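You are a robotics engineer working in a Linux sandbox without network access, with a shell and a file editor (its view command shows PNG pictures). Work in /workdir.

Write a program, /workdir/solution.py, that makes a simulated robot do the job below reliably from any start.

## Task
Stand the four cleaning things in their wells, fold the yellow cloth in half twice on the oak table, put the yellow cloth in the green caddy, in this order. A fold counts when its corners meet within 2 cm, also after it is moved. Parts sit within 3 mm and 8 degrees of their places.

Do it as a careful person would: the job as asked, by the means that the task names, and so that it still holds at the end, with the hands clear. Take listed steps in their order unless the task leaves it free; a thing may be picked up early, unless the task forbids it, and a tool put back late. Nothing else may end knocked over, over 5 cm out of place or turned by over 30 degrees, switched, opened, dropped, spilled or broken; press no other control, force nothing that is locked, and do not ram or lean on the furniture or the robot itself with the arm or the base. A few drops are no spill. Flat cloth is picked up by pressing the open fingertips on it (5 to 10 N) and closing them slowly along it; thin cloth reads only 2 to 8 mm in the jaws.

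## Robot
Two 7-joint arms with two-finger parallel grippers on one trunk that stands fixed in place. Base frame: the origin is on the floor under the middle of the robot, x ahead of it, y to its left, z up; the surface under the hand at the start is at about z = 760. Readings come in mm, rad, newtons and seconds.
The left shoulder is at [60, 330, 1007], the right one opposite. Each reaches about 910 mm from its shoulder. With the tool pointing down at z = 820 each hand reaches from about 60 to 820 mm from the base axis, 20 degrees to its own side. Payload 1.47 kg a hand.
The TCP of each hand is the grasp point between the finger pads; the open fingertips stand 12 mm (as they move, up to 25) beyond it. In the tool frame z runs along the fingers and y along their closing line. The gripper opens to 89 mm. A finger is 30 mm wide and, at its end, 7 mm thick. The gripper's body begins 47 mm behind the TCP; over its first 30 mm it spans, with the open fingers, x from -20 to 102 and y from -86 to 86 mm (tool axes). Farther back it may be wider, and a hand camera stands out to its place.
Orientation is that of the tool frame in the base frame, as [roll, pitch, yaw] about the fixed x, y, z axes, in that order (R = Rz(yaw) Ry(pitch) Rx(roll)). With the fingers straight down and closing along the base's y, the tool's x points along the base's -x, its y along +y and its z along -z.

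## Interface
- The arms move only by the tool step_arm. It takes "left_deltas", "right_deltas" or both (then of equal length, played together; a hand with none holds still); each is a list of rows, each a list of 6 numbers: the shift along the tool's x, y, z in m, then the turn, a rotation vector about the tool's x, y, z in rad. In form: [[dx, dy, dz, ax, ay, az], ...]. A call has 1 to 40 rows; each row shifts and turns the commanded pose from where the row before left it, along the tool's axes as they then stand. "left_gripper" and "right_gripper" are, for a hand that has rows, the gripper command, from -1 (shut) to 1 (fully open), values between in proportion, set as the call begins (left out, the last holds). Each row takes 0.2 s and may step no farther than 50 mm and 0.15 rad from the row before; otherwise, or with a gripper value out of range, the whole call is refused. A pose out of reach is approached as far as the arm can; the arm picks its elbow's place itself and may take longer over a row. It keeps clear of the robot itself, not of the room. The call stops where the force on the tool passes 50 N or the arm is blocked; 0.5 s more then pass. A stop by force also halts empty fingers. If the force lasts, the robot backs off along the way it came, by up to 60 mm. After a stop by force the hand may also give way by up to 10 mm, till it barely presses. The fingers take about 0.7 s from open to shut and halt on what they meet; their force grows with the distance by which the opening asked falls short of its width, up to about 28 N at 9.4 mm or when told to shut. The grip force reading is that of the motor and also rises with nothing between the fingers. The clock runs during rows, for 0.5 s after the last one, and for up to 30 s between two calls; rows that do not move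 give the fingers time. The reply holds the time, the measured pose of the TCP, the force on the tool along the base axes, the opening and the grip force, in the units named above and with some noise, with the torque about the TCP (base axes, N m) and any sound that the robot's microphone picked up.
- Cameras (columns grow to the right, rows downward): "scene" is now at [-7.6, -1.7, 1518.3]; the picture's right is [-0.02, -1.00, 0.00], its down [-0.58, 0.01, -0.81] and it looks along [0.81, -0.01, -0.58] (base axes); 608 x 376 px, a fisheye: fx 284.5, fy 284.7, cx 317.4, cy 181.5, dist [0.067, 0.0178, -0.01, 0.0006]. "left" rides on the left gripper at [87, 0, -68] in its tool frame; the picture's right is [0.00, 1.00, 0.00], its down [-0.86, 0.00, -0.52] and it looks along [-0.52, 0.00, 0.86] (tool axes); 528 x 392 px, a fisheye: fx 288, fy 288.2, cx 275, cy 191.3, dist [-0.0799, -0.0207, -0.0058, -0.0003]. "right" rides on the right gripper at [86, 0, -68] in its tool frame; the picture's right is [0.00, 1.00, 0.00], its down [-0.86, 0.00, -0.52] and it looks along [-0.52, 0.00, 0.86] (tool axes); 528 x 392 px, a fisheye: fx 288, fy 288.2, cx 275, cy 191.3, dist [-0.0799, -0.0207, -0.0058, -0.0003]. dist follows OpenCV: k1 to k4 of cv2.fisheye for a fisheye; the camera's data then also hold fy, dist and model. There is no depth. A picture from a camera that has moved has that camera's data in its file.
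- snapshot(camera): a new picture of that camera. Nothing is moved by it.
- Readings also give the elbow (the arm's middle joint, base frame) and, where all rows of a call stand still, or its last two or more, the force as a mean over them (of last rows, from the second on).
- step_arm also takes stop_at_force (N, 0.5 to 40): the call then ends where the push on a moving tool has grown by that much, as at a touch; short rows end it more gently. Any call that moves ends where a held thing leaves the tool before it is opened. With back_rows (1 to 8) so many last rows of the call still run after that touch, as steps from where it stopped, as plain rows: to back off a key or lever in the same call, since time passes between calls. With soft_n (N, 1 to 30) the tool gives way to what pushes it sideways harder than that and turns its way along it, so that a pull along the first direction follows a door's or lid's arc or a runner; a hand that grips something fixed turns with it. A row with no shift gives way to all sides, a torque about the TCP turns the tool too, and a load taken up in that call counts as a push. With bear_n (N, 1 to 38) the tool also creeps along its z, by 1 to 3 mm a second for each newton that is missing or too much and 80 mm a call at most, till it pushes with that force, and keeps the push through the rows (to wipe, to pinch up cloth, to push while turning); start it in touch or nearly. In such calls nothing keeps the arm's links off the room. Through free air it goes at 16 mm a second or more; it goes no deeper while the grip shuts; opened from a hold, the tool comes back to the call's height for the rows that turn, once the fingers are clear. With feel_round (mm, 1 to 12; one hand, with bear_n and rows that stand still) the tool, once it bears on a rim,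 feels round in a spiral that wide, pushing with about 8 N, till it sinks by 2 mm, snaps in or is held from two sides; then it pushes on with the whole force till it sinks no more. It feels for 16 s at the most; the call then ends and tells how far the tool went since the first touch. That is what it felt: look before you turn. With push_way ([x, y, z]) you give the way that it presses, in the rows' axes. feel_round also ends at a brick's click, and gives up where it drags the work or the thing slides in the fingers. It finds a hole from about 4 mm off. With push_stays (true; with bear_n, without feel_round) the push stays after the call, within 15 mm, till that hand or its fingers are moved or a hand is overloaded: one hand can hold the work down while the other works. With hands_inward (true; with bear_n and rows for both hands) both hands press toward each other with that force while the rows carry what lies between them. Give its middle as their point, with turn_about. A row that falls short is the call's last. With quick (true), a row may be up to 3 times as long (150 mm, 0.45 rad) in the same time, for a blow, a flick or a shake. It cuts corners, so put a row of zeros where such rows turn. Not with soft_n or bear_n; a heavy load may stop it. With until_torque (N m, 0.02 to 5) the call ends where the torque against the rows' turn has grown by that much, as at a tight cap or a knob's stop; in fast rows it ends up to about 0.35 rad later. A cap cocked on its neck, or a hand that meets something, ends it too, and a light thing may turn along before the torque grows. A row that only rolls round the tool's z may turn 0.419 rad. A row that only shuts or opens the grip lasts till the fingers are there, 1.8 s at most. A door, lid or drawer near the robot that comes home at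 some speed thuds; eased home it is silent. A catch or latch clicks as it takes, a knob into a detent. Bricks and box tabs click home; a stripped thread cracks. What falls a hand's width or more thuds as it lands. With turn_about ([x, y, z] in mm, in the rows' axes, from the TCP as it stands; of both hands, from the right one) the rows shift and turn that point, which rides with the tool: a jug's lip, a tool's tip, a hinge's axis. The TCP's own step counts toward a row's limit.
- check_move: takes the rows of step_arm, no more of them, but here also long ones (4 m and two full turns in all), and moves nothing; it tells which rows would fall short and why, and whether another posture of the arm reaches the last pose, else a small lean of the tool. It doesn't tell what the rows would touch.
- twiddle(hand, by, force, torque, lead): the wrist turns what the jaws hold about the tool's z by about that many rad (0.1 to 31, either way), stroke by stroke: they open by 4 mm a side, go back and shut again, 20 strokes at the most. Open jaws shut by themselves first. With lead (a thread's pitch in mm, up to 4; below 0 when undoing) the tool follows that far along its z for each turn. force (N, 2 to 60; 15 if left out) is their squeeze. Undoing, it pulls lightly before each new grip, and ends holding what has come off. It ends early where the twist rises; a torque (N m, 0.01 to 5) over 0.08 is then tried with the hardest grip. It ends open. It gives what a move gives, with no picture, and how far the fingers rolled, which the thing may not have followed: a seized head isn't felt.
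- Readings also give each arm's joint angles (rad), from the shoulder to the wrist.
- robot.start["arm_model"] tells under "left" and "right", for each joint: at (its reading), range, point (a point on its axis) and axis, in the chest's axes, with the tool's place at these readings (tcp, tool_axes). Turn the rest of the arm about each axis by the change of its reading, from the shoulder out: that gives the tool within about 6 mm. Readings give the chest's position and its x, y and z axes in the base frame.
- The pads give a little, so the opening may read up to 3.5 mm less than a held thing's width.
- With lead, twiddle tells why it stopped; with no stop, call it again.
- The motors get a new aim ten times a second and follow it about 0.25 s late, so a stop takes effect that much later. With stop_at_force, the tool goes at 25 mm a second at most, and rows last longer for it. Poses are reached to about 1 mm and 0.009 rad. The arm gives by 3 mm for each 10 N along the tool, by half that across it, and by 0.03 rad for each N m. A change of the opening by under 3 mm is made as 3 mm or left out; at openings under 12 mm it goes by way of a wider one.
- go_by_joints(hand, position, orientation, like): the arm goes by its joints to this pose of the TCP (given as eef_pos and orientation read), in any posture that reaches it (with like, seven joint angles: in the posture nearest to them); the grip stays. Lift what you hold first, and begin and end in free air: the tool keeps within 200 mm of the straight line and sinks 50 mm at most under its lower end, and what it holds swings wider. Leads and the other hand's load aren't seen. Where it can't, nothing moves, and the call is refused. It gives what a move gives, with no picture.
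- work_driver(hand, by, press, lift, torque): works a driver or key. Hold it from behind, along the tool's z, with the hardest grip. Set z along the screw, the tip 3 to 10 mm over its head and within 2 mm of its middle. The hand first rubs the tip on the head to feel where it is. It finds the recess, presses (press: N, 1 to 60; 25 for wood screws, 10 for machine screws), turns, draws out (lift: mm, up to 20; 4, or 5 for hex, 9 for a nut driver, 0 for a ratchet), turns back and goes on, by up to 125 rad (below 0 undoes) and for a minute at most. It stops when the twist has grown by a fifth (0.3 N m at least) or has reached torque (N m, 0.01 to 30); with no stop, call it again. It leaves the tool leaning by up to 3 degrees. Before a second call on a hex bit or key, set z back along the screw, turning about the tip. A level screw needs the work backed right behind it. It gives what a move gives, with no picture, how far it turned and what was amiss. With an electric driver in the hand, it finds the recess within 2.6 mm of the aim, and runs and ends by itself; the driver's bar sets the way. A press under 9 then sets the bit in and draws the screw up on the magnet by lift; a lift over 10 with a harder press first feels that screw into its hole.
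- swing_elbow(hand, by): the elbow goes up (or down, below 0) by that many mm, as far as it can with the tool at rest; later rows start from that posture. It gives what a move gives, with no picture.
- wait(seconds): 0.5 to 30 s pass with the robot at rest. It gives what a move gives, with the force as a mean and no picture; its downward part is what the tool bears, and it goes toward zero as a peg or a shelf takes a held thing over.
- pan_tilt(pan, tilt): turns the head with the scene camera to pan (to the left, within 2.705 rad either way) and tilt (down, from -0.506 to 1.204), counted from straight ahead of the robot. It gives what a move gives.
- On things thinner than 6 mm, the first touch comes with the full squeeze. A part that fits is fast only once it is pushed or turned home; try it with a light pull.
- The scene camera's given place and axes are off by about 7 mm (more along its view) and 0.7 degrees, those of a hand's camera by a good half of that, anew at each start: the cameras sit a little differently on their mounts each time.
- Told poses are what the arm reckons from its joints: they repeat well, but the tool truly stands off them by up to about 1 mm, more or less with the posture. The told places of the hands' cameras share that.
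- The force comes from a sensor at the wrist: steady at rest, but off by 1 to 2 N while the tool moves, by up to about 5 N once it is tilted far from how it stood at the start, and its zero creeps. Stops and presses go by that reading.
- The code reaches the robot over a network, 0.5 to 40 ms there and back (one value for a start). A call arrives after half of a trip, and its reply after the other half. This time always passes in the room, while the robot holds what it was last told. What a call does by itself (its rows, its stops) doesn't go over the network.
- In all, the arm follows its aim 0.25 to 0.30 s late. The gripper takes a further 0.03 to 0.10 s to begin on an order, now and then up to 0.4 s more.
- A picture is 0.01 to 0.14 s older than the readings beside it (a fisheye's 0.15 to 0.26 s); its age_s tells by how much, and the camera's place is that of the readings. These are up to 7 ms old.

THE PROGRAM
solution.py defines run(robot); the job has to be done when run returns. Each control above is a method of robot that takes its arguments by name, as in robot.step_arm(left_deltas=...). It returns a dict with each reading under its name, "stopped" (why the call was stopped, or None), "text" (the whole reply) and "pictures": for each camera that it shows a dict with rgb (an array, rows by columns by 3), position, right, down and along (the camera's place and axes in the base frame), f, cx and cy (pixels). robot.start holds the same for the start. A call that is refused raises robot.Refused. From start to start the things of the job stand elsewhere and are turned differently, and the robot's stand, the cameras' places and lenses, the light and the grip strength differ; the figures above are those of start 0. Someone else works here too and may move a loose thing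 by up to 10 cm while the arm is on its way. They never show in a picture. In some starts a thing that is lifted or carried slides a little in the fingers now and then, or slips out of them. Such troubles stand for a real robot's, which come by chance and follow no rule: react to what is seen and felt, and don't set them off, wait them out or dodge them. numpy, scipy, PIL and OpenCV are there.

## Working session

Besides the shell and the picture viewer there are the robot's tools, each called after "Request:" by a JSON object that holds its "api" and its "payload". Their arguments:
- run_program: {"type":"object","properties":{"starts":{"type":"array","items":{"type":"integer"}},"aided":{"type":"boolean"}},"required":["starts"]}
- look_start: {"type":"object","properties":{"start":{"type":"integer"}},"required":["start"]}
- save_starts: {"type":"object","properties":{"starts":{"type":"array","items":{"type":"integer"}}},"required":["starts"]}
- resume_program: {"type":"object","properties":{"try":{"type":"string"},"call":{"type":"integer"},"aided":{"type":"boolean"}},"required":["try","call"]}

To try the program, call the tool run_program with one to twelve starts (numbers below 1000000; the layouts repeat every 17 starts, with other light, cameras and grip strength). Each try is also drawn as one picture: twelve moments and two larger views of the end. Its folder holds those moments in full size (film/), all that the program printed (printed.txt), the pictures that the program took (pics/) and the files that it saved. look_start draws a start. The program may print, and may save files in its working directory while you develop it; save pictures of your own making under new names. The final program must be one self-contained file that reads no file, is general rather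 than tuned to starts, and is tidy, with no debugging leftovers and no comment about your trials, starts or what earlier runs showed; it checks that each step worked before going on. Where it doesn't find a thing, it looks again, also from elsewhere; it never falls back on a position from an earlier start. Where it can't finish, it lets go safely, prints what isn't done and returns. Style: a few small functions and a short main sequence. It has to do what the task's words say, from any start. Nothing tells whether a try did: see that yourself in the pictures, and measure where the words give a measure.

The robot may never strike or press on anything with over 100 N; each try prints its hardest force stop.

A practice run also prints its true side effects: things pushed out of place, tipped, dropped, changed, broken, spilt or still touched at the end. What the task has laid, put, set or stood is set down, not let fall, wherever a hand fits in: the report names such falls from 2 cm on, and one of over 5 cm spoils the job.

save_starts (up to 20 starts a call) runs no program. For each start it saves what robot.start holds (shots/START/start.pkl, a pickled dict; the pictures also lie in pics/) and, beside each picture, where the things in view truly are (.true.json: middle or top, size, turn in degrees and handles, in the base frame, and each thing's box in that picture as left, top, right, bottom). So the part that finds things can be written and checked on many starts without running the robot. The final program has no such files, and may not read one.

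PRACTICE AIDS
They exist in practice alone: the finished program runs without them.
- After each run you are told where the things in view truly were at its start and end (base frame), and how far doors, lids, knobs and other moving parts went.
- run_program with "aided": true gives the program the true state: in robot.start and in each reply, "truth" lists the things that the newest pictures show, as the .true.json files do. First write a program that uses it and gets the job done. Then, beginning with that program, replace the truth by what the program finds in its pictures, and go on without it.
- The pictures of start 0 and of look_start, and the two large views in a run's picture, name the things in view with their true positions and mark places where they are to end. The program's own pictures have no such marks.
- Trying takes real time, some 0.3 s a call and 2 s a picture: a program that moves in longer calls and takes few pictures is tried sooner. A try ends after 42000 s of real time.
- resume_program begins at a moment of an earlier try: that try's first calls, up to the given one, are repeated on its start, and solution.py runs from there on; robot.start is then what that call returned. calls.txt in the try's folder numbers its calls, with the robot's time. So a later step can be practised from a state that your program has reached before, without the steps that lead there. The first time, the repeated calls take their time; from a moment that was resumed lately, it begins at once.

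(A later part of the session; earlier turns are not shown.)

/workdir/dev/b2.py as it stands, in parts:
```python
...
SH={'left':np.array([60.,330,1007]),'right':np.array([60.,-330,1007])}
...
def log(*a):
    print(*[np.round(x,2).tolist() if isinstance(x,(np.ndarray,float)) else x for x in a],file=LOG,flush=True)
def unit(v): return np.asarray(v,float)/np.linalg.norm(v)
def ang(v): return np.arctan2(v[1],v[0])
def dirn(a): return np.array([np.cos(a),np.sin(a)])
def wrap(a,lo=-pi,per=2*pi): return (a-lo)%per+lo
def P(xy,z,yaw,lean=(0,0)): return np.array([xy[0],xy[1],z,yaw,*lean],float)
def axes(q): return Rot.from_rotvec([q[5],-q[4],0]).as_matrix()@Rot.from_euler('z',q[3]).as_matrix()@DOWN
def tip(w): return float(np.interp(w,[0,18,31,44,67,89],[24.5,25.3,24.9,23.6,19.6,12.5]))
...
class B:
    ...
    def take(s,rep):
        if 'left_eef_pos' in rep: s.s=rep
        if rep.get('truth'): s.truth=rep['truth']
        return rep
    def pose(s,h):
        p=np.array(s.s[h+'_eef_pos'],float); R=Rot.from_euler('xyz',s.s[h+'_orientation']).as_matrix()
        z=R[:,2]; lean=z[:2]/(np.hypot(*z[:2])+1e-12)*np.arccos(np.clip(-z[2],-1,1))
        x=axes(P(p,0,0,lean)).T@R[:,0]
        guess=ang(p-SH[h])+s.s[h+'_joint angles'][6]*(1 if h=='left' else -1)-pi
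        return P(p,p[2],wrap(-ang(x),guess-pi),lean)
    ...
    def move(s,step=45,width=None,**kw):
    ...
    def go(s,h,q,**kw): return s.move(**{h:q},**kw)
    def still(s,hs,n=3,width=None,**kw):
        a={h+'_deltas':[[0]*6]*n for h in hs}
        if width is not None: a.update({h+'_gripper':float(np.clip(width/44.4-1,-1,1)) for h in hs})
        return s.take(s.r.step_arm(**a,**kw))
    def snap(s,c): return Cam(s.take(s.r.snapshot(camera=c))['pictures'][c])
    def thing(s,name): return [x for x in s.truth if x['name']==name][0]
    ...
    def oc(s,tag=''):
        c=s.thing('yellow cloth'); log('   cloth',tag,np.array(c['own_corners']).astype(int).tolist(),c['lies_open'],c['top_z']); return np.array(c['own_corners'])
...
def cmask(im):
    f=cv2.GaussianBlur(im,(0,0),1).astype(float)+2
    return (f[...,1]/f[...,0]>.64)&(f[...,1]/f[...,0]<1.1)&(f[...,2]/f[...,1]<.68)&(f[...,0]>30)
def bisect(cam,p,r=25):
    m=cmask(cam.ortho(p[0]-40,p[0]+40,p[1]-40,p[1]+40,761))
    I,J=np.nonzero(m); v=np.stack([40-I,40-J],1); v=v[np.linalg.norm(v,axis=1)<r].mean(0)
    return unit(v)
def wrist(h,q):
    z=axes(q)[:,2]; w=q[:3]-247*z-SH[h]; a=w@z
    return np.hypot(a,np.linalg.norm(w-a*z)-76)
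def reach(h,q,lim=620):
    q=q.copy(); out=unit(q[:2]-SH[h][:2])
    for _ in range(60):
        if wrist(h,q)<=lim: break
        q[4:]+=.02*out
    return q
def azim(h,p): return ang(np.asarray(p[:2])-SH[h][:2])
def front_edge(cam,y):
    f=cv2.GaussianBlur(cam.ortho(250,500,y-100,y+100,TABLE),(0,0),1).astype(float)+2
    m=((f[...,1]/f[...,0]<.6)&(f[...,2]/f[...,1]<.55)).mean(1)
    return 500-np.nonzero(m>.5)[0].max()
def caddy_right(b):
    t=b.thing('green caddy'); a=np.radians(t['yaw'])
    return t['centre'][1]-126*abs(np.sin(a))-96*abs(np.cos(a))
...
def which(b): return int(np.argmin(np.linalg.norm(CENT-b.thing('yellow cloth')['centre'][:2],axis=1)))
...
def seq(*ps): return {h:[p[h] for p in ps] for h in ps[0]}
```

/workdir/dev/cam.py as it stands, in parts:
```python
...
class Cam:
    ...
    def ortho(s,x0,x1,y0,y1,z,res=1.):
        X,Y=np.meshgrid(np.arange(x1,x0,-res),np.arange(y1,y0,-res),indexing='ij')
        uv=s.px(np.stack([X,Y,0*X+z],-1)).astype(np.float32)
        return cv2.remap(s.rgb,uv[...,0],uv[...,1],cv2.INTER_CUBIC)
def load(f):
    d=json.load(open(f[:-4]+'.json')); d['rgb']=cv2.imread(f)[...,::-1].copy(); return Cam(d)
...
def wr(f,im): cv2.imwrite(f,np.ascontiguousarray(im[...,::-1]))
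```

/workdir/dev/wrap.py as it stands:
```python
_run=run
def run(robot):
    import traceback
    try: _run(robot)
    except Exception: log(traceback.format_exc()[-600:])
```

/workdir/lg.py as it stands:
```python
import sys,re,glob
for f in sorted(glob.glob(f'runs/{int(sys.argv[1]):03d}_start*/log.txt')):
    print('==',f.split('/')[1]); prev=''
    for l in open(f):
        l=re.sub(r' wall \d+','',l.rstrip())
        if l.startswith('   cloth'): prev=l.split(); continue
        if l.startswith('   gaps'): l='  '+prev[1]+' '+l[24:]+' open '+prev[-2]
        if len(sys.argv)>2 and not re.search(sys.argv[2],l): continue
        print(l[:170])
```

View /workdir/v/a.png

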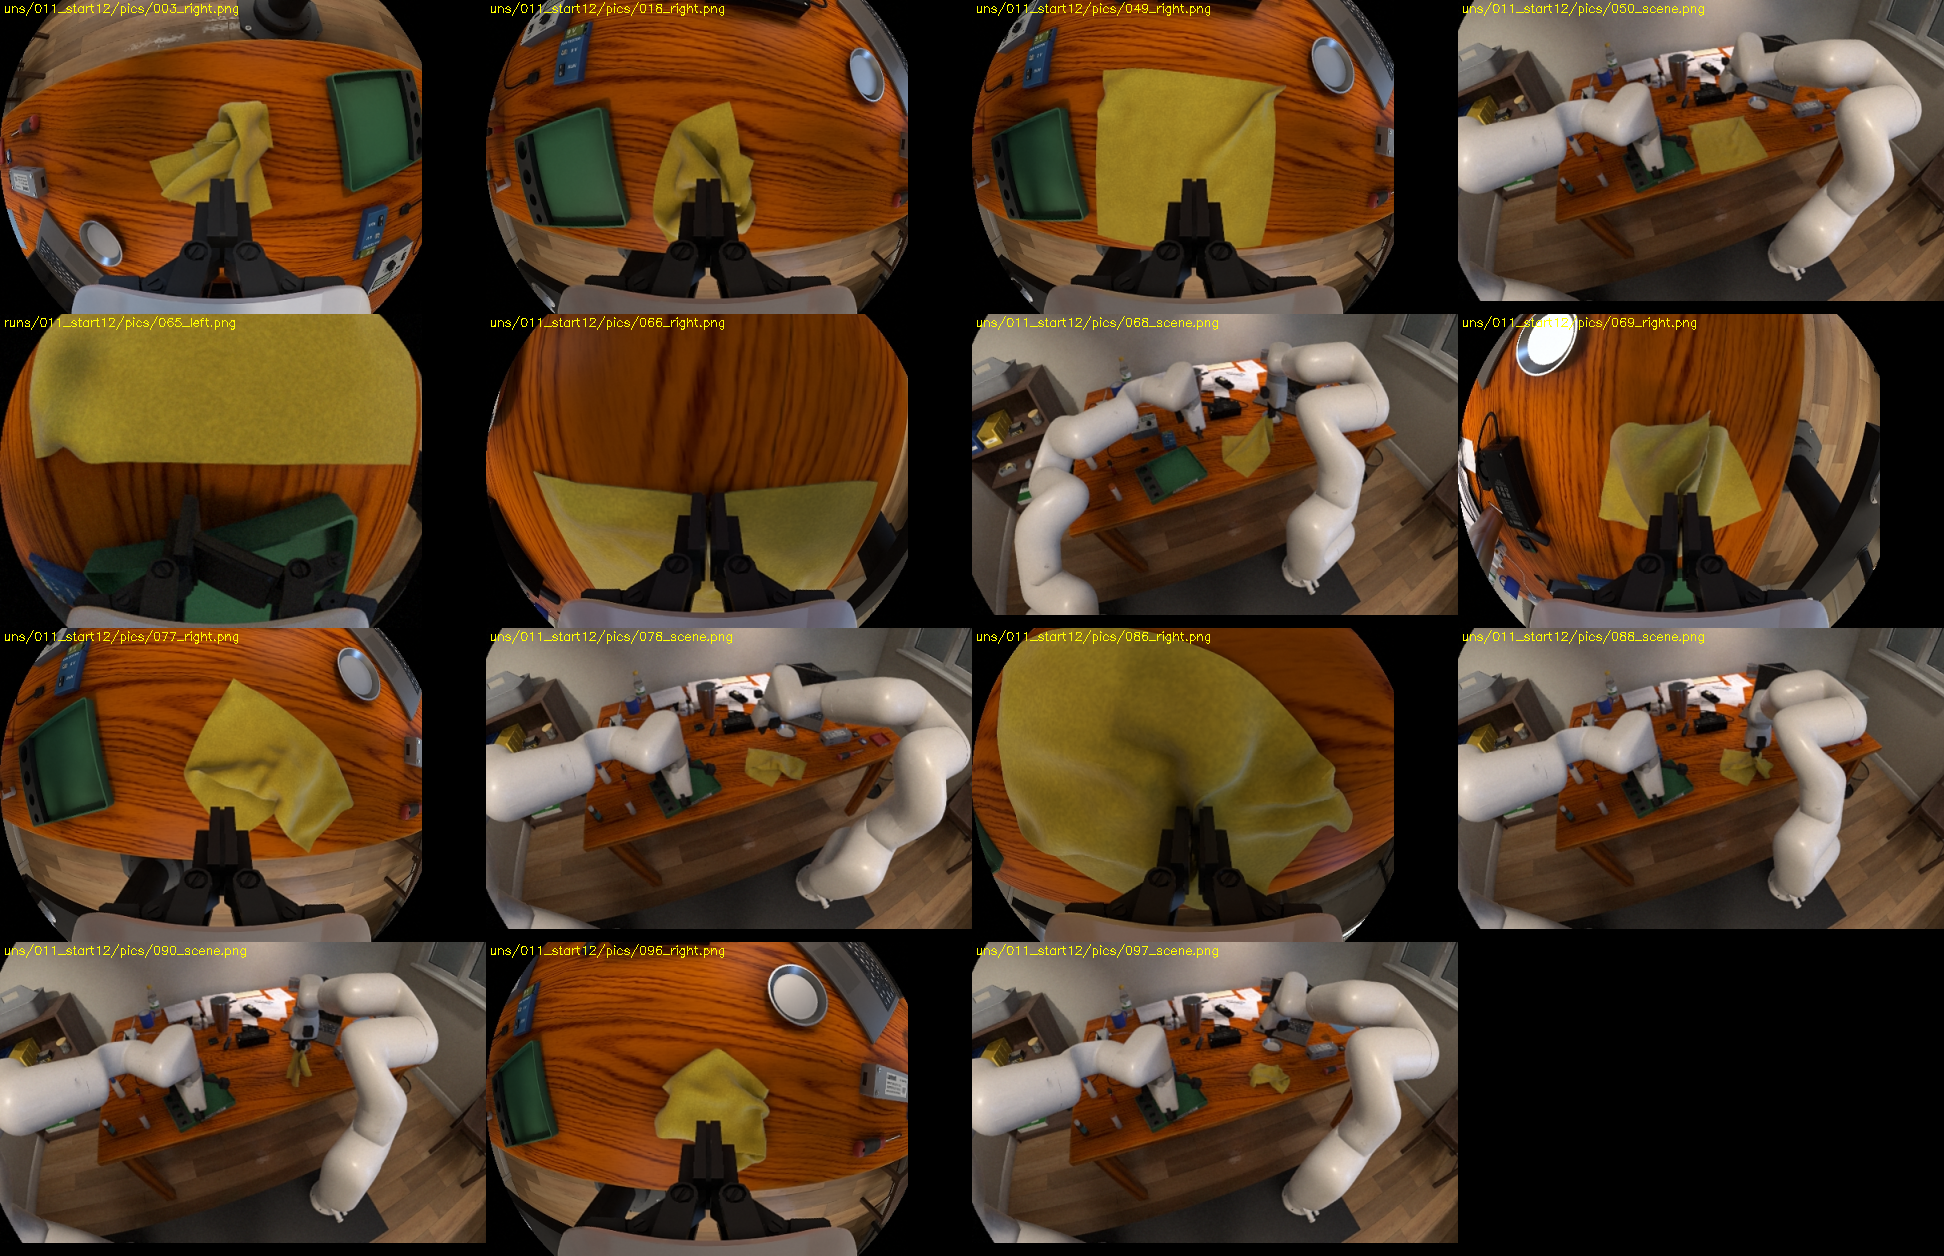

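```bash
cd /workdir
cat > dev/e10.py <<'E'
class Fail(Exception): pass
def G(h,p,hh,yaw,lean=(0,0),lim=620):
    q=P(p,TABLE+hh,yaw,lean); out=unit(q[:2]-SH[h][:2])
    for _ in range(60):
        t=q.copy(); t[:3]-=24.5*axes(q)[:,2]
        if wrist(h,t)<=lim: break
        q[4:]+=.02*out
    return t
def pinch2(b,h,p,yaw,w,f=7,lean=0):
    ax=dirn(yaw); ax*=np.sign(ax@(p-SH[h][:2])); a=lean
    while wrist(h,G(h,p,20,yaw,a*ax,999))>642 and a<.5: a+=.02
    if a: p=p+12*ax*min(1,a/.15); log(' lean',a)
    g=lambda hh:G(h,p,hh+15*np.sin(a)+tip(w)-24.5,yaw,a*ax,999)
    b.go(h,reach(h,g(70),642),width=w); b.go(h,g(14))
    if np.linalg.norm((b.pose(h)-g(14))[:3])>5: raise Fail('not there')
    b.go(h,g(-8),stop_at_force=2,step=4); z=b.pose(h)[2]
    b.still([h],2,bear_n=f); t=b.s['t']; b.still([h],2,bear_n=f,width=0); t=b.s['t']-t
    b.take(b.r.step_arm(**{h+'_deltas':[[*map(float,axes(g(0)).T@[0,0,.012]),0,0,0]]}))
    log(' held',h,'open',w,'z',z,'dt',t,'w',b.s[h+'_grip_width'],'g',b.s[h+'_gripper_force'])
    if b.s[h+'_grip_width']>1.2: return p
    b.still([h],1,width=30); b.go(h,reach(h,g(70),642))
def mv(b,*ps,**kw):
    r=b.move(**seq(*ps),**kw)
    if r['stopped']: raise Fail('stopped')
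    for h in ps[-1]:
        if np.linalg.norm((b.pose(h)-ps[-1][h])[:3])>12: raise Fail('short')
def top(b,c):
    y=b.pose('right')[3]; yaw=-.15 if y>-pi/2 else -pi
    b.go('right',reach('right',P(c,1000,yaw,-.4*dirn(yaw))),width=0); return b.snap('right')
def gaps(b,tag):
    o=b.oc(tag); log('   gaps 03 12 01 23 max',[round(float(np.linalg.norm(o[i]-o[j]))) for i,j in((0,3),(1,2),(0,1),(2,3))],round(float(np.linalg.norm(o[:,None]-o,axis=2).max())),'t',b.s['t']); return o
def edge(cam,p,d,r=60):
    s=np.arange(-r,r,.5); m=cmask(cam.ortho(p[0]-r,p[0]+r,p[1]-r,p[1]+r,762)); m=cv2.morphologyEx(m.astype(np.uint8),cv2.MORPH_OPEN,np.ones((9,9)))
    v=np.clip((r-s[:,None]*d).astype(int),0,2*r-1); k=m[v[:,0],v[:,1]]
    return p+d*s[np.nonzero(k)[0].max()]
YL=YR=-1.5*pi
def corner(b,h,k,cam):
    for w in(52,62,72):
        o=b.oc()
        try: d=bisect(cam,o[k]); assert np.isfinite(d).all()
        except Exception: d=unit((np.array(b.thing('yellow cloth')['centre'])-o[k])[:2])
        yaw=wrap(ang(d)+pi,-2.5*pi) if h=='left' else wrap(ang(d),-2*pi) if k==3 else max(wrap(ang(d),-2.5*pi),azim(h,o[k])-2*pi+.15)
        p=pinch2(b,h,o[k][:2]+(w/2-10)*d,yaw,w)
        if p is not None: return p,yaw
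    raise Fail('corner')
def letgo(b,hs=SH):
    b.still(hs,1,width=30); b.move(**{h:reach(h,b.pose(h)+np.r_[-40*axes(b.pose(h))[:,2],0,0,0]+[0,0,40,0,0,0]) for h in hs},step=25)
def two(m,s,h,a=pi/2,ll=(0,0),lr=(0,0),yl=YL):
    m=np.array(m,float); return dict(left=G('left',m+s/2*dirn(a),h,yl+a-pi/2,ll),right=G('right',m-s/2*dirn(a),h,YR+a-pi/2,lr))
def spread(b):
    c=np.array(b.thing('yellow cloth')['centre']); yl=caddy_right(b)-30
    b.move(right=P(c,1000,-.1,(-.4,0)),left=P([400,200],1050,YL),width=0)
    cam=b.snap('right'); oc=b.oc(); xe=front_edge(cam,c[1]); log('xe',xe,'yl',yl)
    if np.linalg.norm(oc[3][:2]-SH['left'][:2])>706:
        p,yaw=corner(b,'right',3,cam)
        gy=min(c[1]+160,yl-25); goal=np.array([min(p[0],60+np.sqrt(680**2-(330-gy)**2)),gy]); y2=-pi/2; log('goal',goal)
        b.go('right',[P(p,850,yaw),P(goal-[0,30],840,y2),P(goal,790,y2)],step=25); letgo(b,['right'])
        cam=top(b,c+[0,40,0])
    corner(b,'right',2,cam); corner(b,'left',3,cam)
    y=min(yl-147,-200); H=290
    T=lambda x,s,h: two([xe+x,y],s,h)
    mv(b,{h:reach(h,b.pose(h)+[0,0,90,0,0,0]) for h in SH},T(60,212,H),step=30)
    s=212; f0=(b.s['right_contact_force'][1]-b.s['left_contact_force'][1])/2
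    while True:
        s+=9; mv(b,T(60,s,H)); f=(b.s['right_contact_force'][1]-b.s['left_contact_force'][1])/2-f0
        if f>.6: break
        if s>320: raise Fail('slack')
    s-=10; log('span',s,f); gaps(b,'hang')
    mv(b,*[T(x,s,h) for x,h in((-50,H),(-50,80),(60,35),(200,25),(262,6))],step=35); letgo(b)
    return xe,y,yl
def run(robot):
    b=B(robot); st=which(b); var={4:'A',12:'A',5:'B',6:'B',0:'C',10:'B'}[st]; log('variant',var)
    robot.pan_tilt(pan=-.35,tilt=.85)
    xe,y,yl=spread(b); park=P([380,y+350],980,YL)
    b.go('left',park); cam=top(b,[xe+170,y]); o=gaps(b,'FLAT')
    u=unit((o[1]-o[0])[:2]); v=np.array([-u[1],u[0]]); L=np.linalg.norm(o[1]-o[0]); a=ang(-u); w=56
    pl=edge(cam,o[0][:2]+L/2*v,-u)+10*u; pr=edge(cam,o[1][:2]+L/2*v,u)-10*u; log('mid',pl,pr)
    pr=pinch2(b,'right',pr,a-2*pi,w); pl=pinch2(b,'left',pl,a-2*pi,w); gaps(b,'pinched')
    s=np.linalg.norm(pl-pr)+1; m=(pl+pr)/2
    mv(b,two(m,s,170,a),step=25); b.snap('scene'); b.snap('right'); gaps(b,'hang1')
    if var=='B':
        ye=min(yl-15,-110); T=lambda dy,h:two([xe+172,ye+dy],s,h,pi,(0,-.55),(0,.1))
        mv(b,two([xe+150,ye-150],s,175,.75*pi,(0,-.3)),T(-165,170),step=30); b.snap('scene')
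        mv(b,T(-140,125),T(-75,55),T(0,10),step=25)
    else:
        path={12:((200,170),(175,125),(110,55),(35,6)),4:((-30,170),(-30,60),(60,30),(170,6)),0:((0,170),(25,125),(90,55),(165,6))}[st]
        mv(b,*[two([xe+x,y],s,h) for x,h in path],step=25)
    gaps(b,'laid'); letgo(b)
    b.go('left',park); cam=top(b,[xe+150,y]); b.snap('scene'); o=gaps(b,'FOLD1')
    e0=(o[0]+o[3])[:2]/2; e1=(o[1]+o[2])[:2]/2; u=unit(e1-e0); v=np.array([-u[1],u[0]]); m=(e0+e1)/2
    v*=np.sign(v@(b.thing('yellow cloth')['centre'][:2]-m))
    ends=[edge(cam,m,-v)+12*v,edge(cam,m+140*v,v)-12*v]; log('ends',*ends)
    if var=='C':
        p=np.mean(ends,0); yaw=ang(u)-pi/2; pinch2(b,'right',p,yaw,70); gaps(b,'pinched2')
        b.go('right',G('right',p,170,yaw),step=25); b.snap('scene'); gaps(b,'hang2')
        b.go('right',[G('right',p+[0,k],h,yaw) for k,h in((80,170),(55,120),(-10,50),(-80,8))],step=25); gaps(b,'laid2'); letgo(b,['right'])
    else:
        ends.sort(key=lambda p:p[0] if var=='A' else -p[1]); pl,pr=ends; a=wrap(ang(pl-pr),0)
        Y=-pi/2 if var=='B' else -2.5*pi; ll=(0,-.55) if var=='B' else (.1,-.6)
        b.go('right',P(pr+[0,-230],900,a-2*pi),width=w)
        b.go('left',P([400,y+300],950,Y+a-pi/2))
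        pl=pinch2(b,'left',pl,Y+a-pi/2,w); b.go('left',G('left',pl,16,Y+a-pi/2,ll))
        pr=pinch2(b,'right',pr,a-2*pi,w); gaps(b,'pinched2'); b.snap('scene')
        s=np.linalg.norm(pl-pr)+1; m=(pl+pr)/2; T=lambda k,h:two(m+k*dirn(a-pi/2),s,h,a,ll,(0,.15),Y)
        mv(b,T(0,170),step=25); b.snap('scene'); b.snap('right'); gaps(b,'hang2')
        sg=1 if var=='A' else -1
        mv(b,T(-85*sg+20,170),T(-60*sg+20,122),T(5*sg+20,55),T(80*sg+20,14),step=25); gaps(b,'laid2'); letgo(b)
        b.go('left',P([380,y+350],980,b.pose('left')[3]))
    top(b,m+[40,0]); b.snap('scene'); gaps(b,'FOLD2')
E
cat dev/b2.py dev/cam.py dev/e10.py dev/wrap.py > solution.py; sed -i 's/log(traceback.format_exc()\[-600:\])/log([l.strip() for l in traceback.format_exc().splitlines() if "line" in l or l[0]!=" "][-5:])/' dev/wrap.py; echo "np.seterr(all='ignore'); import warnings; warnings.simplefilter('ignore')" >> dev/wrap.py; cat dev/b2.py dev/cam.py dev/e10.py dev/wrap.py > solution.py
```

```text
(no output)
```

Request:
{"api": "run_program", "payload": {"starts": [4,5,10,12,0,6], "aided": true}}

```text
start 4: the program ran to its end; ended at 139 s after 84 calls; force stops 0; side effects: none; picture: runs/012_start4/film.png
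truly, at the start (base frame, mm): green caddy middle [454.0, 161.0, 773.0], turned -90.0 degrees; screen spray middle [701.0, 235.0, 818.0], turned 43.0 degrees; alcohol bottle middle [397.0, 371.0, 805.0], turned -63.0 degrees; swab tube middle [456.0, 377.0, 804.0], turned -136.0 degrees; lens brush middle [696.0, 388.0, 805.0], turned -99.0 degrees; yellow cloth middle [473.0, -270.0, 777.0], its own corners [[504.0, -208.0, 761.0], [432.0, -256.0, 761.0], [405.0, -385.0, 761.0], [579.0, -250.0, 761.0]], 27% lying open; green caddy top [454.0, 132.0, 764.0], turned -90.0 degrees; mains connector middle [665.0, 123.0, 767.0], turned 0.0 degrees; fan tester switch middle [655.0, 8.0, 788.0], turned to -9.0 degrees (shut -9.0, open 9.0); fan tester middle [690.0, 0.0, 776.0], turned -90.0 degrees; load switch middle [779.0, 131.0, 818.0], turned to -9.0 degrees (shut -9.0, open 9.0)
truly, at the end (base frame, mm): green caddy middle [454.0, 161.0, 773.0], turned -90.0 degrees; screen spray middle [701.0, 235.0, 818.0], turned 43.0 degrees; alcohol bottle middle [397.0, 371.0, 805.0], turned -63.0 degrees; swab tube middle [456.0, 377.0, 804.0], turned -136.0 degrees; lens brush middle [696.0, 388.0, 805.0], turned -99.0 degrees; yellow cloth middle [461.0, -169.0, 773.0], its own corners [[367.0, -213.0, 761.0], [384.0, -230.0, 761.0], [442.0, -258.0, 761.0], [437.0, -249.0, 761.0]], 26% lying open; oak table top [870.0, -370.0, 760.0], turned -90.0 degrees; green caddy top [454.0, 132.0, 764.0], turned -90.0 degrees; fan tester switch middle [655.0, 8.0, 788.0], turned to -9.0 degrees (shut -9.0, open 9.0); fan tester middle [690.0, 0.0, 776.0], turned -90.0 degrees; base cover middle [791.0, -319.0, 800.0], turned -94.0 degrees; mains connector middle [665.0, 123.0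, 767.0], turned 0.0 degrees; power brick middle [791.0, -325.0, 780.0], turned -94.0 degrees; cross screwdriver middle [853.0, -211.0, 773.0], turned -29.0 degrees; fan tester battery middle [732.0, 0.0, 771.0], turned -90.0 degrees; current dial middle [777.0, 73.0, 825.0], turned to -0.0 degrees (shut 0.0, open 240.0)
truly, parts that move: fan tester switch turns from -9 (shut) to 9 (open) degrees: -9 at the start, -9 to -9 on the way, -9 at the end; load switch turns from -9 (shut) to 9 (open) degrees: -9 at the start, -9 to -9 on the way, -9 at the end; blower rotor turns from 0 (shut) to 360 (open) degrees: 0 at the start, 0 to 0 on the way, 0 at the end; current dial turns from 0 (shut) to 240 (open) degrees: -0 at the start, -0 to -0 on the way, -0 at the end

start 5: the program ran to its end; ended at 153 s after 85 calls; force stops 0; side effects: none; picture: runs/012_start5/film.png
truly, at the start (base frame, mm): green caddy middle [532.0, 247.0, 773.0], turned -172.0 degrees; screen spray middle [577.0, 442.0, 818.0], turned 170.0 degrees; alcohol bottle middle [724.0, 472.0, 805.0], turned -3.0 degrees; swab tube middle [482.0, 467.0, 804.0], turned 84.0 degrees; lens brush middle [716.0, 394.0, 805.0], turned -84.0 degrees; yellow cloth middle [547.0, -99.0, 777.0], its own corners [[581.0, -36.0, 768.0], [516.0, -81.0, 761.0], [515.0, -222.0, 761.0], [649.0, -79.0, 762.0]], 25% lying open; green caddy top [503.0, 243.0, 764.0], turned -172.0 degrees; fan tester switch middle [705.0, 58.0, 788.0], turned to -9.0 degrees (shut -9.0, open 9.0); fan tester middle [741.0, 50.0, 776.0], turned -90.0 degrees; mains connector middle [715.0, 173.0, 767.0], turned 0.0 degrees; fan tester battery middle [782.0, 50.0, 771.0], turned -90.0 degrees; current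 dial middle [827.0, 123.0, 825.0], turned to -0.0 degrees (shut 0.0, open 240.0)
truly, at the end (base frame, mm): green caddy middle [532.0, 247.0, 773.0], turned -172.0 degrees; screen spray middle [577.0, 442.0, 818.0], turned 170.0 degrees; alcohol bottle middle [724.0, 472.0, 805.0], turned -3.0 degrees; swab tube middle [482.0, 467.0, 804.0], turned 84.0 degrees; lens brush middle [716.0, 394.0, 805.0], turned -84.0 degrees; yellow cloth middle [523.0, -149.0, 775.0], its own corners [[575.0, -241.0, 764.0], [596.0, -211.0, 761.0], [582.0, -185.0, 772.0], [563.0, -135.0, 761.0]], 25% lying open; oak table top [920.0, -320.0, 760.0], turned -90.0 degrees; green caddy top [503.0, 243.0, 764.0], turned -172.0 degrees; fan tester switch middle [705.0, 58.0, 788.0], turned to -9.0 degrees (shut -9.0, open 9.0); base cover middle [841.0, -269.0, 800.0], turned -94.0 degrees; fan tester middle [741.0, 50.0, 776.0], turned -90.0 degrees; power brick middle [841.0, -275.0, 780.0], turned -94.0 degrees; cross screwdriver middle [903.0, -161.0, 773.0], turned -29.0 degrees; fan tester battery middle [782.0, 50.0, 771.0], turned -90.0 degrees; mains connector middle [715.0, 173.0, 767.0], turned 0.0 degrees; parts dish middle [715.0, -490.0, 770.0], turned -90.0 degrees
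truly, parts that move: fan tester switch turns from -9 (shut) to 9 (open) degrees: -9 at the start, -9 to -9 on the way, -9 at the end; current dial turns from 0 (shut) to 240 (open) degrees: -0 at the start, -0 to -0 on the way, -0 at the end; load switch turns from -9 (shut) to 9 (open) degrees: -9 at the start, -9 to -9 on the way, -9 at the end; quiet fan rotor turns from 0 (shut) to 360 (open) degrees: 0 at the start, 0 to 0 on the way, 0 at the end; blower rotor turns from 0 (shut) to 360 (open) degrees: 0 at the start, 0 to 0 on the way, 0 at the end

start 10: the program ran to its end; ended at 152 s after 86 calls; force stops 0; side effects: none; picture: runs/012_start10/film.png
truly, at the start (base frame, mm): green caddy middle [552.0, 147.0, 773.0], turned -91.0 degrees; screen spray middle [729.0, 434.0, 818.0], turned 142.0 degrees; alcohol bottle middle [712.0, 151.0, 805.0], turned 37.0 degrees; swab tube middle [567.0, 341.0, 804.0], turned -79.0 degrees; lens brush middle [691.0, 222.0, 805.0], turned -98.0 degrees; yellow cloth middle [577.0, -186.0, 776.0], its own corners [[580.0, -130.0, 769.0], [535.0, -189.0, 761.0], [580.0, -310.0, 761.0], [661.0, -107.0, 761.0]], 27% lying open; green caddy top [551.0, 118.0, 764.0], turned -91.0 degrees; fan tester switch middle [755.0, 8.0, 788.0], turned to -9.0 degrees (shut -9.0, open 9.0); fan tester middle [790.0, 0.0, 776.0], turned -90.0 degrees
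truly, at the end (base frame, mm): green caddy middle [552.0, 147.0, 773.0], turned -91.0 degrees; screen spray middle [729.0, 434.0, 818.0], turned 142.0 degrees; alcohol bottle middle [712.0, 151.0, 805.0], turned 37.0 degrees; swab tube middle [567.0, 341.0, 804.0], turned -79.0 degrees; lens brush middle [691.0, 222.0, 805.0], turned -98.0 degrees; yellow cloth middle [586.0, -154.0, 774.0], its own corners [[623.0, -199.0, 761.0], [637.0, -246.0, 762.0], [696.0, -184.0, 761.0], [649.0, -171.0, 761.0]], 27% lying open; oak table top [970.0, -370.0, 760.0], turned -90.0 degrees; green caddy top [551.0, 118.0, 764.0], turned -91.0 degrees; fan tester switch middle [755.0, 8.0, 788.0], turned to -9.0 degrees (shut -9.0, open 9.0); fan tester middle [790.0, 0.0, 776.0], turned -90.0 degrees; fan tester battery middle [832.0, 0.0, 771.0], turned -90.0 degrees; base cover middle [891.0, -319.0, 800.0], turned -94.0 degrees; cross screwdriver middle [953.0, -211.0, 773.0], turned -29.0 degrees; power brick middle [891.0, -325.0, 780.0], turned -94.0 degrees; current dial middle [877.0, 73.0, 825.0], turned to -0.0 degrees (shut 0.0, open 240.0); mains connector middle [765.0, 123.0, 767.0], turned 0.0 degrees
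truly, parts that move: fan tester switch turns from -9 (shut) to 9 (open) degrees: -9 at the start, -9 to -9 on the way, -9 at the end; current dial turns from 0 (shut) to 240 (open) degrees: -0 at the start, -0 to -0 on the way, -0 at the end; load switch turns from -9 (shut) to 9 (open) degrees: -9 at the start, -9 to -9 on the way, -9 at the end; blower rotor turns from 0 (shut) to 360 (open) degrees: 0 at the start, 0 to 0 on the way, 0 at the end; quiet fan rotor turns from 0 (shut) to 360 (open) degrees: 0 at the start, 0 to 0 on the way, 0 at the end

start 12: the program ran to its end; ended at 107 s after 60 calls; force stops 0; side effects: none; picture: runs/012_start12/film.png
truly, at the start (base frame, mm): green caddy middle [568.0, -21.0, 773.0], turned -81.0 degrees; screen spray middle [751.0, 321.0, 818.0], turned 107.0 degrees; alcohol bottle middle [546.0, 352.0, 805.0], turned 34.0 degrees; swab tube middle [536.0, 206.0, 804.0], turned 127.0 degrees; lens brush middle [669.0, 215.0, 805.0], turned -100.0 degrees; yellow cloth middle [608.0, -329.0, 776.0], its own corners [[602.0, -260.0, 770.0], [571.0, -327.0, 761.0], [608.0, -451.0, 764.0], [700.0, -263.0, 761.0]], 27% lying open; green caddy top [573.0, -50.0, 764.0], turned -81.0 degrees; fan tester switch middle [755.0, -42.0, 788.0], turned to -9.0 degrees (shut -9.0, open 9.0)
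truly, at the end (base frame, mm): green caddy middle [568.0, -21.0, 773.0], turned -81.0 degrees; screen spray middle [751.0, 321.0, 818.0], turned 107.0 degrees; alcohol bottle middle [546.0, 352.0, 805.0], turned 34.0 degrees; swab tube middle [536.0, 206.0, 804.0], turned 127.0 degrees; lens brush middle [669.0, 215.0, 805.0], turned -100.0 degrees; yellow cloth middle [528.0, -316.0, 765.0], its own corners [[545.0, -200.0, 785.0], [549.0, -452.0, 761.0], [560.0, -457.0, 761.0], [618.0, -192.0, 767.0]], 47% lying open; oak table top [970.0, -420.0, 760.0], turned -90.0 degrees; green caddy top [573.0, -50.0, 764.0], turned -81.0 degrees; base cover middle [891.0, -369.0, 800.0], turned -94.0 degrees; power brick middle [891.0, -375.0, 780.0], turned -94.0 degrees; parts dish middle [765.0, -590.0, 770.0], turned -90.0 degrees; fan tester switch middle [755.0, -42.0, 788.0], turned to -9.0 degrees (shut -9.0, open 9.0); cross screwdriver middle [953.0, -261.0, 773.0], turned -29.0 degrees; fan tester middle [790.0, -50.0, 776.0], turned -90.0 degrees; mains connector middle [765.0, 73.0, 767.0], turned 0.0 degrees; fan tester battery middle [832.0, -50.0, 771.0], turned -90.0 degrees
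truly, parts that move: fan tester switch turns from -9 (shut) to 9 (open) degrees: -9 at the start, -9 to -9 on the way, -9 at the end; blower rotor turns from 0 (shut) to 360 (open) degrees: 0 at the start, 0 to 0 on the way, 0 at the end; current dial turns from 0 (shut) to 240 (open) degrees: -0 at the start, -0 to -0 on the way, -0 at the end

start 0: the program ran to its end; ended at 121 s after 70 calls; force stops 0; side effects: none; picture: runs/012_start0/film.png
truly, at the start (base frame, mm): green caddy middle [556.0, 246.0, 773.0], turned -87.0 degrees; screen spray middle [718.0, 230.0, 818.0], turned 180.0 degrees; alcohol bottle middle [601.0, 478.0, 805.0], turned -126.0 degrees; swab tube middle [761.0, 455.0, 804.0], turned 131.0 degrees; lens brush middle [615.0, 419.0, 805.0], turned -114.0 degrees; yellow cloth middle [586.0, -190.0, 775.0], its own corners [[614.0, -122.0, 767.0], [551.0, -170.0, 761.0], [543.0, -313.0, 761.0], [700.0, -167.0, 762.0]], 27% lying open; green caddy top [557.0, 217.0, 764.0], turned -87.0 degrees; fan tester switch middle [755.0, 58.0, 788.0], turned to -9.0 degrees (shut -9.0, open 9.0); fan tester middle [791.0, 50.0, 776.0], turned -90.0 degrees; mains connector middle [765.0, 173.0, 767.0], turned 0.0 degrees; fan tester battery middle [832.0, 50.0, 771.0], turned -90.0 degrees
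truly, at the end (base frame, mm): green caddy middle [556.0, 246.0, 773.0], turned -87.0 degrees; screen spray middle [718.0, 230.0, 818.0], turned 180.0 degrees; alcohol bottle middle [601.0, 478.0, 805.0], turned -126.0 degrees; swab tube middle [761.0, 455.0, 804.0], turned 131.0 degrees; lens brush middle [615.0, 419.0, 805.0], turned -114.0 degrees; yellow cloth middle [554.0, -240.0, 774.0], its own corners [[502.0, -137.0, 765.0], [513.0, -246.0, 761.0], [495.0, -243.0, 761.0], [507.0, -140.0, 764.0]], 23% lying open; oak table top [970.0, -320.0, 760.0], turned -90.0 degrees; green caddy top [557.0, 217.0, 764.0], turned -87.0 degrees; fan tester switch middle [755.0, 58.0, 788.0], turned to -9.0 degrees (shut -9.0, open 9.0); base cover middle [891.0, -269.0, 800.0], turned -94.0 degrees; fan tester middle [791.0, 50.0, 776.0], turned -90.0 degrees; power brick middle [891.0, -275.0, 780.0], turned -94.0 degrees; parts dish middle [765.0, -490.0, 770.0], turned -90.0 degrees; mains connector middle [765.0, 173.0, 767.0], turned 0.0 degrees; cross screwdriver middle [953.0, -161.0, 773.0], turned -29.0 degrees
truly, parts that move: fan tester switch turns from -9 (shut) to 9 (open) degrees: -9 at the start, -9 to -9 on the way, -9 at the end; quiet fan rotor turns from 0 (shut) to 360 (open) degrees: 0 at the start, 0 to 0 on the way, 0 at the end; blower rotor turns from 0 (shut) to 360 (open) degrees: 0 at the start, 0 to 0 on the way, 0 at the end; current dial turns from 0 (shut) to 240 (open) degrees: -0 at the start, -0 to -0 on the way, -0 at the end; load switch turns from -9 (shut) to 9 (open) degrees: -9 at the start, -9 to -9 on the way, -9 at the end

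start 6: the program ran to its end; ended at 132 s after 75 calls; force stops 0; side effects: none; picture: runs/012_start6/film.png
truly, at the start (base frame, mm): green caddy middle [534.0, 80.0, 773.0], turned -98.0 degrees; screen spray middle [402.0, 386.0, 818.0], turned -33.0 degrees; alcohol bottle middle [500.0, 369.0, 805.0], turned 42.0 degrees; swab tube middle [550.0, 303.0, 804.0], turned 35.0 degrees; lens brush middle [695.0, 321.0, 805.0], turned -124.0 degrees; yellow cloth middle [468.0, -270.0, 774.0], its own corners [[474.0, -204.0, 768.0], [436.0, -270.0, 761.0], [483.0, -402.0, 761.0], [534.0, -187.0, 761.0]], 27% lying open; green caddy top [529.0, 51.0, 764.0], turned -98.0 degrees; fan tester switch middle [705.0, -42.0, 788.0], turned to -9.0 degrees (shut -9.0, open 9.0); fan tester middle [740.0, -50.0, 776.0], turned -90.0 degrees; mains connector middle [715.0, 74.0, 767.0], turned 0.0 degrees; fan tester battery middle [782.0, -50.0, 771.0], turned -90.0 degrees; current dial middle [827.0, 23.0, 825.0], turned to -0.0 degrees (shut 0.0, open 240.0)
truly, at the end (base frame, mm): green caddy middle [534.0, 80.0, 773.0], turned -98.0 degrees; screen spray middle [402.0, 386.0, 818.0], turned -33.0 degrees; alcohol bottle middle [500.0, 369.0, 805.0], turned 42.0 degrees; swab tube middle [550.0, 303.0, 804.0], turned 35.0 degrees; lens brush middle [695.0, 321.0, 805.0], turned -124.0 degrees; yellow cloth middle [545.0, -148.0, 770.0], its own corners [[558.0, -237.0, 761.0], [608.0, -219.0, 761.0], [624.0, -181.0, 761.0], [633.0, -137.0, 761.0]], 26% lying open; oak table top [920.0, -420.0, 760.0], turned -90.0 degrees; green caddy top [529.0, 51.0, 764.0], turned -98.0 degrees; fan tester switch middle [705.0, -42.0, 788.0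], turned to -9.0 degrees (shut -9.0, open 9.0); fan tester middle [740.0, -50.0, 776.0], turned -90.0 degrees; fan tester battery middle [782.0, -50.0, 771.0], turned -90.0 degrees; current dial middle [827.0, 23.0, 825.0], turned to -0.0 degrees (shut 0.0, open 240.0); mains connector middle [715.0, 74.0, 767.0], turned 0.0 degrees; cross screwdriver middle [903.0, -260.0, 773.0], turned -29.0 degrees; base cover middle [841.0, -368.0, 800.0], turned -94.0 degrees; load switch middle [829.0, 81.0, 818.0], turned to -9.0 degrees (shut -9.0, open 9.0)
truly, parts that move: fan tester switch turns from -9 (shut) to 9 (open) degrees: -9 at the start, -9 to -9 on the way, -9 at the end; current dial turns from 0 (shut) to 240 (open) degrees: -0 at the start, -0 to -0 on the way, -0 at the end; blower rotor turns from 0 (shut) to 360 (open) degrees: 0 at the start, 0 to 0 on the way, 0 at the end; quiet fan rotor turns from 0 (shut) to 360 (open) degrees: 0 at the start, 0 to 0 on the way, 0 at the end; load switch turns from -9 (shut) to 9 (open) degrees: -9 at the start, -9 to -9 on the way, -9 at the end
```

```bash
cd /workdir; python lg.py 12
```

```text
== 012_start0
variant C
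xe 439 yl 85.15
 held right open 52 z 784.3 dt 1.4 w 2.3 g 27.5
goal [636.89, -30.0]
 held right open 52 z 784.0 dt 2.0 w 2.3 g 27.6
 held left open 52 z 784.1 dt 1.3 w 2.3 g 27.5
span 211 0.7
  hang [228, 259, 212, 250] 338 t 50.8 open 0.15
  FLAT [244, 268, 270, 235] 369 t 65.0 open 0.72
mid [601.23, -102.96] [593.04, -304.02]
 held right open 56 z 783.6 dt 5.7 w 2.9 g 12.7
 held left open 56 z 783.5 dt 2.1 w 6.5 g 15.4
  pinched [181, 238, 285, 271] 360 t 86.7 open 0.7
  hang1 [59, 26, 253, 215] 271 t 88.6 open 0.19
  laid [63, 16, 286, 233] 296 t 92.8 open 0.39
  FOLD1 [62, 17, 287, 234] 296 t 100.7 open 0.41
ends [546.48, -204.31] [588.47, -205.44]
 held right open 70 z 781.2 dt 5.7 w 4.9 g 5.1
  pinched2 [63, 22, 253, 202] 264 t 112.1 open 0.34
  hang2 [9, 18, 115, 100] 115 t 114.1 open 0.12
  laid2 [6, 19, 110, 104] 110 t 117.7 open 0.22
  FOLD2 [6, 18, 110, 104] 110 t 121.3 open 0.23
== 012_start10
variant B
xe 431 yl -10.66
 held right open 52 z 784.4 dt 2.3 w 2.4 g 28.1
goal [633.32, -35.66]
 held right open 52 z 783.9 dt 2.3 w 2.4 g 28.0
 held left open 52 z 785.0 dt 5.7 w 2.4 g 27.9
span 229 1.25
  hang [256, 260, 248, 257] 379 t 54.9 open 0.12
  FLAT [246, 258, 291, 259] 395 t 67.8 open 0.83
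mid [589.33, -70.99] [595.01, -307.01]
 held right open 56 z 783.8 dt 5.7 w 2.9 g 10.5
 held left open 56 z 784.3 dt 2.8 w 3.1 g 28.0
  pinched [209, 230, 293, 285] 383 t 91.5 open 0.78
  hang1 [35, 33, 278, 282] 305 t 93.5 open 0.16
  laid [18, 36, 294, 295] 313 t 99.9 open 0.47
  FOLD1 [17, 37, 293, 295] 312 t 107.2 open 0.49
ends [600.06, -235.0] [599.21, -110.5]
 held left open 56 z 784.7 dt 2.3 w 4.3 g 8.7
 held right open 56 z 783.2 dt 5.7 w 2.4 g 7.1
  pinched2 [16, 57, 214, 246] 258 t 137.8 open 0.4
  hang2 [19, 89, 71, 32] 89 t 139.8 open 0.11
  laid2 [38, 86, 48, 48] 86 t 143.7 open 0.25
  FOLD2 [38, 86, 49, 49] 86 t 151.8 open 0.27
== 012_start12
variant A
xe 433 yl -190.47
 held right open 52 z 785.6 dt 5.7 w 2.4 g 28.0
goal [466.04, -215.47]
 held right open 52 z 784.1 dt 5.7 w 2.8 g 9.0
SHORT left [-1.89, 16.7, 8.89, -0.03, 0.01, 0.0]
 held left open 52 z 784.7 dt 2.3 w 2.8 g 27.3
span 247 1.3
  hang [207, 251, 220, 276] 343 t 57.4 open 0.13
SHORT left [-0.78, 0.44, -6.49, 0.0, -0.0, 0.0]
  FLAT [239, 277, 216, 277] 356 t 71.5 open 0.8
mid [566.38, -220.54] [552.42, -452.51]
 held right open 56 z 784.6 dt 5.7 w 2.8 g 3.2
 lean 0.18
 held left open 56 z 787.4 dt 2.2 w 8.4 g 24.8
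  pinched [221, 255, 220, 281] 349 t 93.5 open 0.75
  hang1 [80, 91, 218, 261] 274 t 95.4 open 0.11
  laid [78, 12, 252, 271] 271 t 99.0 open 0.45
  FOLD1 [76, 12, 253, 271] 271 t 107.3 open 0.47
== 012_start4
variant A
xe 334 yl 5.0
 held right open 52 z 784.6 dt 1.3 w 2.5 g 28.0
goal [563.16, -110.0]
 held right open 52 z 784.1 dt 2.4 w 2.5 g 27.6
 held left open 52 z 784.1 dt 1.8 w 2.5 g 27.6
span 229 0.9
  hang [234, 270, 224, 264] 361 t 47.8 open 0.13
  FLAT [261, 289, 289, 243] 400 t 60.8 open 0.82
mid [489.22, -71.49] [494.12, -307.5]
 held right open 56 z 783.8 dt 5.7 w 2.9 g 6.9
 held left open 56 z 783.7 dt 5.8 w 3.6 g 2.6
  pinched [236, 220, 291, 286] 380 t 86.0 open 0.77
  hang1 [46, 32, 270, 247] 285 t 87.9 open 0.16
  laid [64, 11, 294, 249] 294 t 93.0 open 0.46
  FOLD1 [63, 16, 288, 249] 288 t 100.8 open 0.5
ends [450.12, -209.83] [505.0, -213.42]
 held left open 56 z 784.1 dt 2.7 w 10.8 g 28.0
 held right open 56 z 797.7 dt 5.8 w 3.2 g 6.8
  pinched2 [56, 19, 257, 227] 267 t 127.9 open 0.44
  hang2 [53, 59, 33, 14] 64 t 129.9 open 0.1
  laid2 [78, 64, 24, 11] 89 t 133.4 open 0.24
  FOLD2 [79, 64, 24, 10] 87 t 139.3 open 0.26
== 012_start5
variant B
xe 380 yl 104.4
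 held right open 52 z 783.4 dt 5.7 w 2.8 g 10.9
goal [635.54, 61.0]
 held right open 52 z 783.3 dt 2.1 w 2.8 g 26.2
 held left open 52 z 784.4 dt 1.9 w 9.6 g 26.2
span 220 0.95
  hang [253, 241, 253, 261] 361 t 55.9 open 0.18
  FLAT [264, 252, 286, 222] 376 t 68.5 open 0.77
mid [547.2, -106.49] [544.34, -310.5]
 held right open 56 z 783.4 dt 5.7 w 2.8 g 5.3
 held left open 56 z 785.1 dt 2.7 w 4.7 g 26.8
  pinched [225, 245, 288, 209] 362 t 92.8 open 0.7
  hang1 [76, 36, 258, 202] 258 t 94.8 open 0.13
  laid [72, 35, 284, 271] 284 t 101.1 open 0.47
  FOLD1 [79, 35, 286, 272] 286 t 108.0 open 0.49
ends [518.35, -245.81] [546.18, -102.49]
 held left open 56 z 784.0 dt 2.1 w 3.1 g 11.3
 held right open 56 z 782.9 dt 5.8 w 1.9 g 7.7
  pinched2 [89, 35, 206, 218] 224 t 139.8 open 0.36
  hang2 [97, 36, 63, 62] 97 t 141.7 open 0.14
  laid2 [106, 32, 43, 54] 106 t 145.5 open 0.23
  FOLD2 [107, 32, 37, 55] 107 t 153.2 open 0.25
== 012_start6
variant B
xe 381 yl -88.13
 held right open 52 z 783.9 dt 2.3 w 2.6 g 27.7
 held left open 52 z 784.0 dt 2.3 w 2.6 g 28.2
span 229 2.6
  hang [258, 250, 231, 264] 350 t 34.5 open 0.12
  FLAT [244, 269, 289, 258] 392 t 47.4 open 0.8
mid [541.65, -120.0] [542.42, -343.0]
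 held right open 56 z 783.6 dt 5.7 w 3.2 g 8.3
 held left open 56 z 783.8 dt 2.7 w 3.5 g 27.7
  pinched [207, 221, 289, 261] 373 t 69.1 open 0.71
  hang1 [80, 40, 257, 250] 289 t 71.2 open 0.16
  laid [67, 14, 286, 252] 291 t 77.4 open 0.47
  FOLD1 [69, 15, 286, 252] 291 t 85.3 open 0.5
ends [551.43, -229.49] [556.94, -95.1]
 held left open 56 z 783.7 dt 5.8 w 3.5 g 9.7
 held right open 56 z 783.7 dt 2.1 w 10.2 g 25.7
  pinched2 [65, 29, 241, 234] 256 t 117.4 open 0.41
  hang2 [70, 42, 32, 36] 73 t 120.2 open 0.12
  laid2 [124, 40, 53, 43] 124 t 123.9 open 0.23
  FOLD2 [125, 41, 53, 45] 125 t 131.5 open 0.26
```

```bash
cd /workdir; cat > tops.py <<'E'
import sys,glob; sys.path.insert(0,'dev')
from cam import *
# top views (right camera high above the table) of a run, one row per start
rows=[]
n=int(sys.argv[2]); res=float(sys.argv[3]) if len(sys.argv)>3 else 1.3
for d in sorted(glob.glob(f'runs/{int(sys.argv[1]):03d}_start*')):
    ims=[]
    for f in sorted(glob.glob(d+'/pics/*right.png'))[1:]:
        c=load(f)
        if c.p[2]>1000 and c.R[2,2]<-.95:
            x,y=c.p[:2]; im=c.ortho(x-230,x+190,y-210,y+210,762,res); im=np.clip(im*1.4,0,255).astype(np.uint8)
            cv2.putText(im,d[9:]+' '+f[-13:-10],(2,12),0,.45,(255,255,255)); ims.append(im)
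    ims=ims[-n:]; ims+=[0*ims[0]]*(n-len(ims)); rows.append(np.vstack(ims))
wr('v/a.png',np.hstack(rows))
E
python tops.py 12 4
```

```text
(no output)
```

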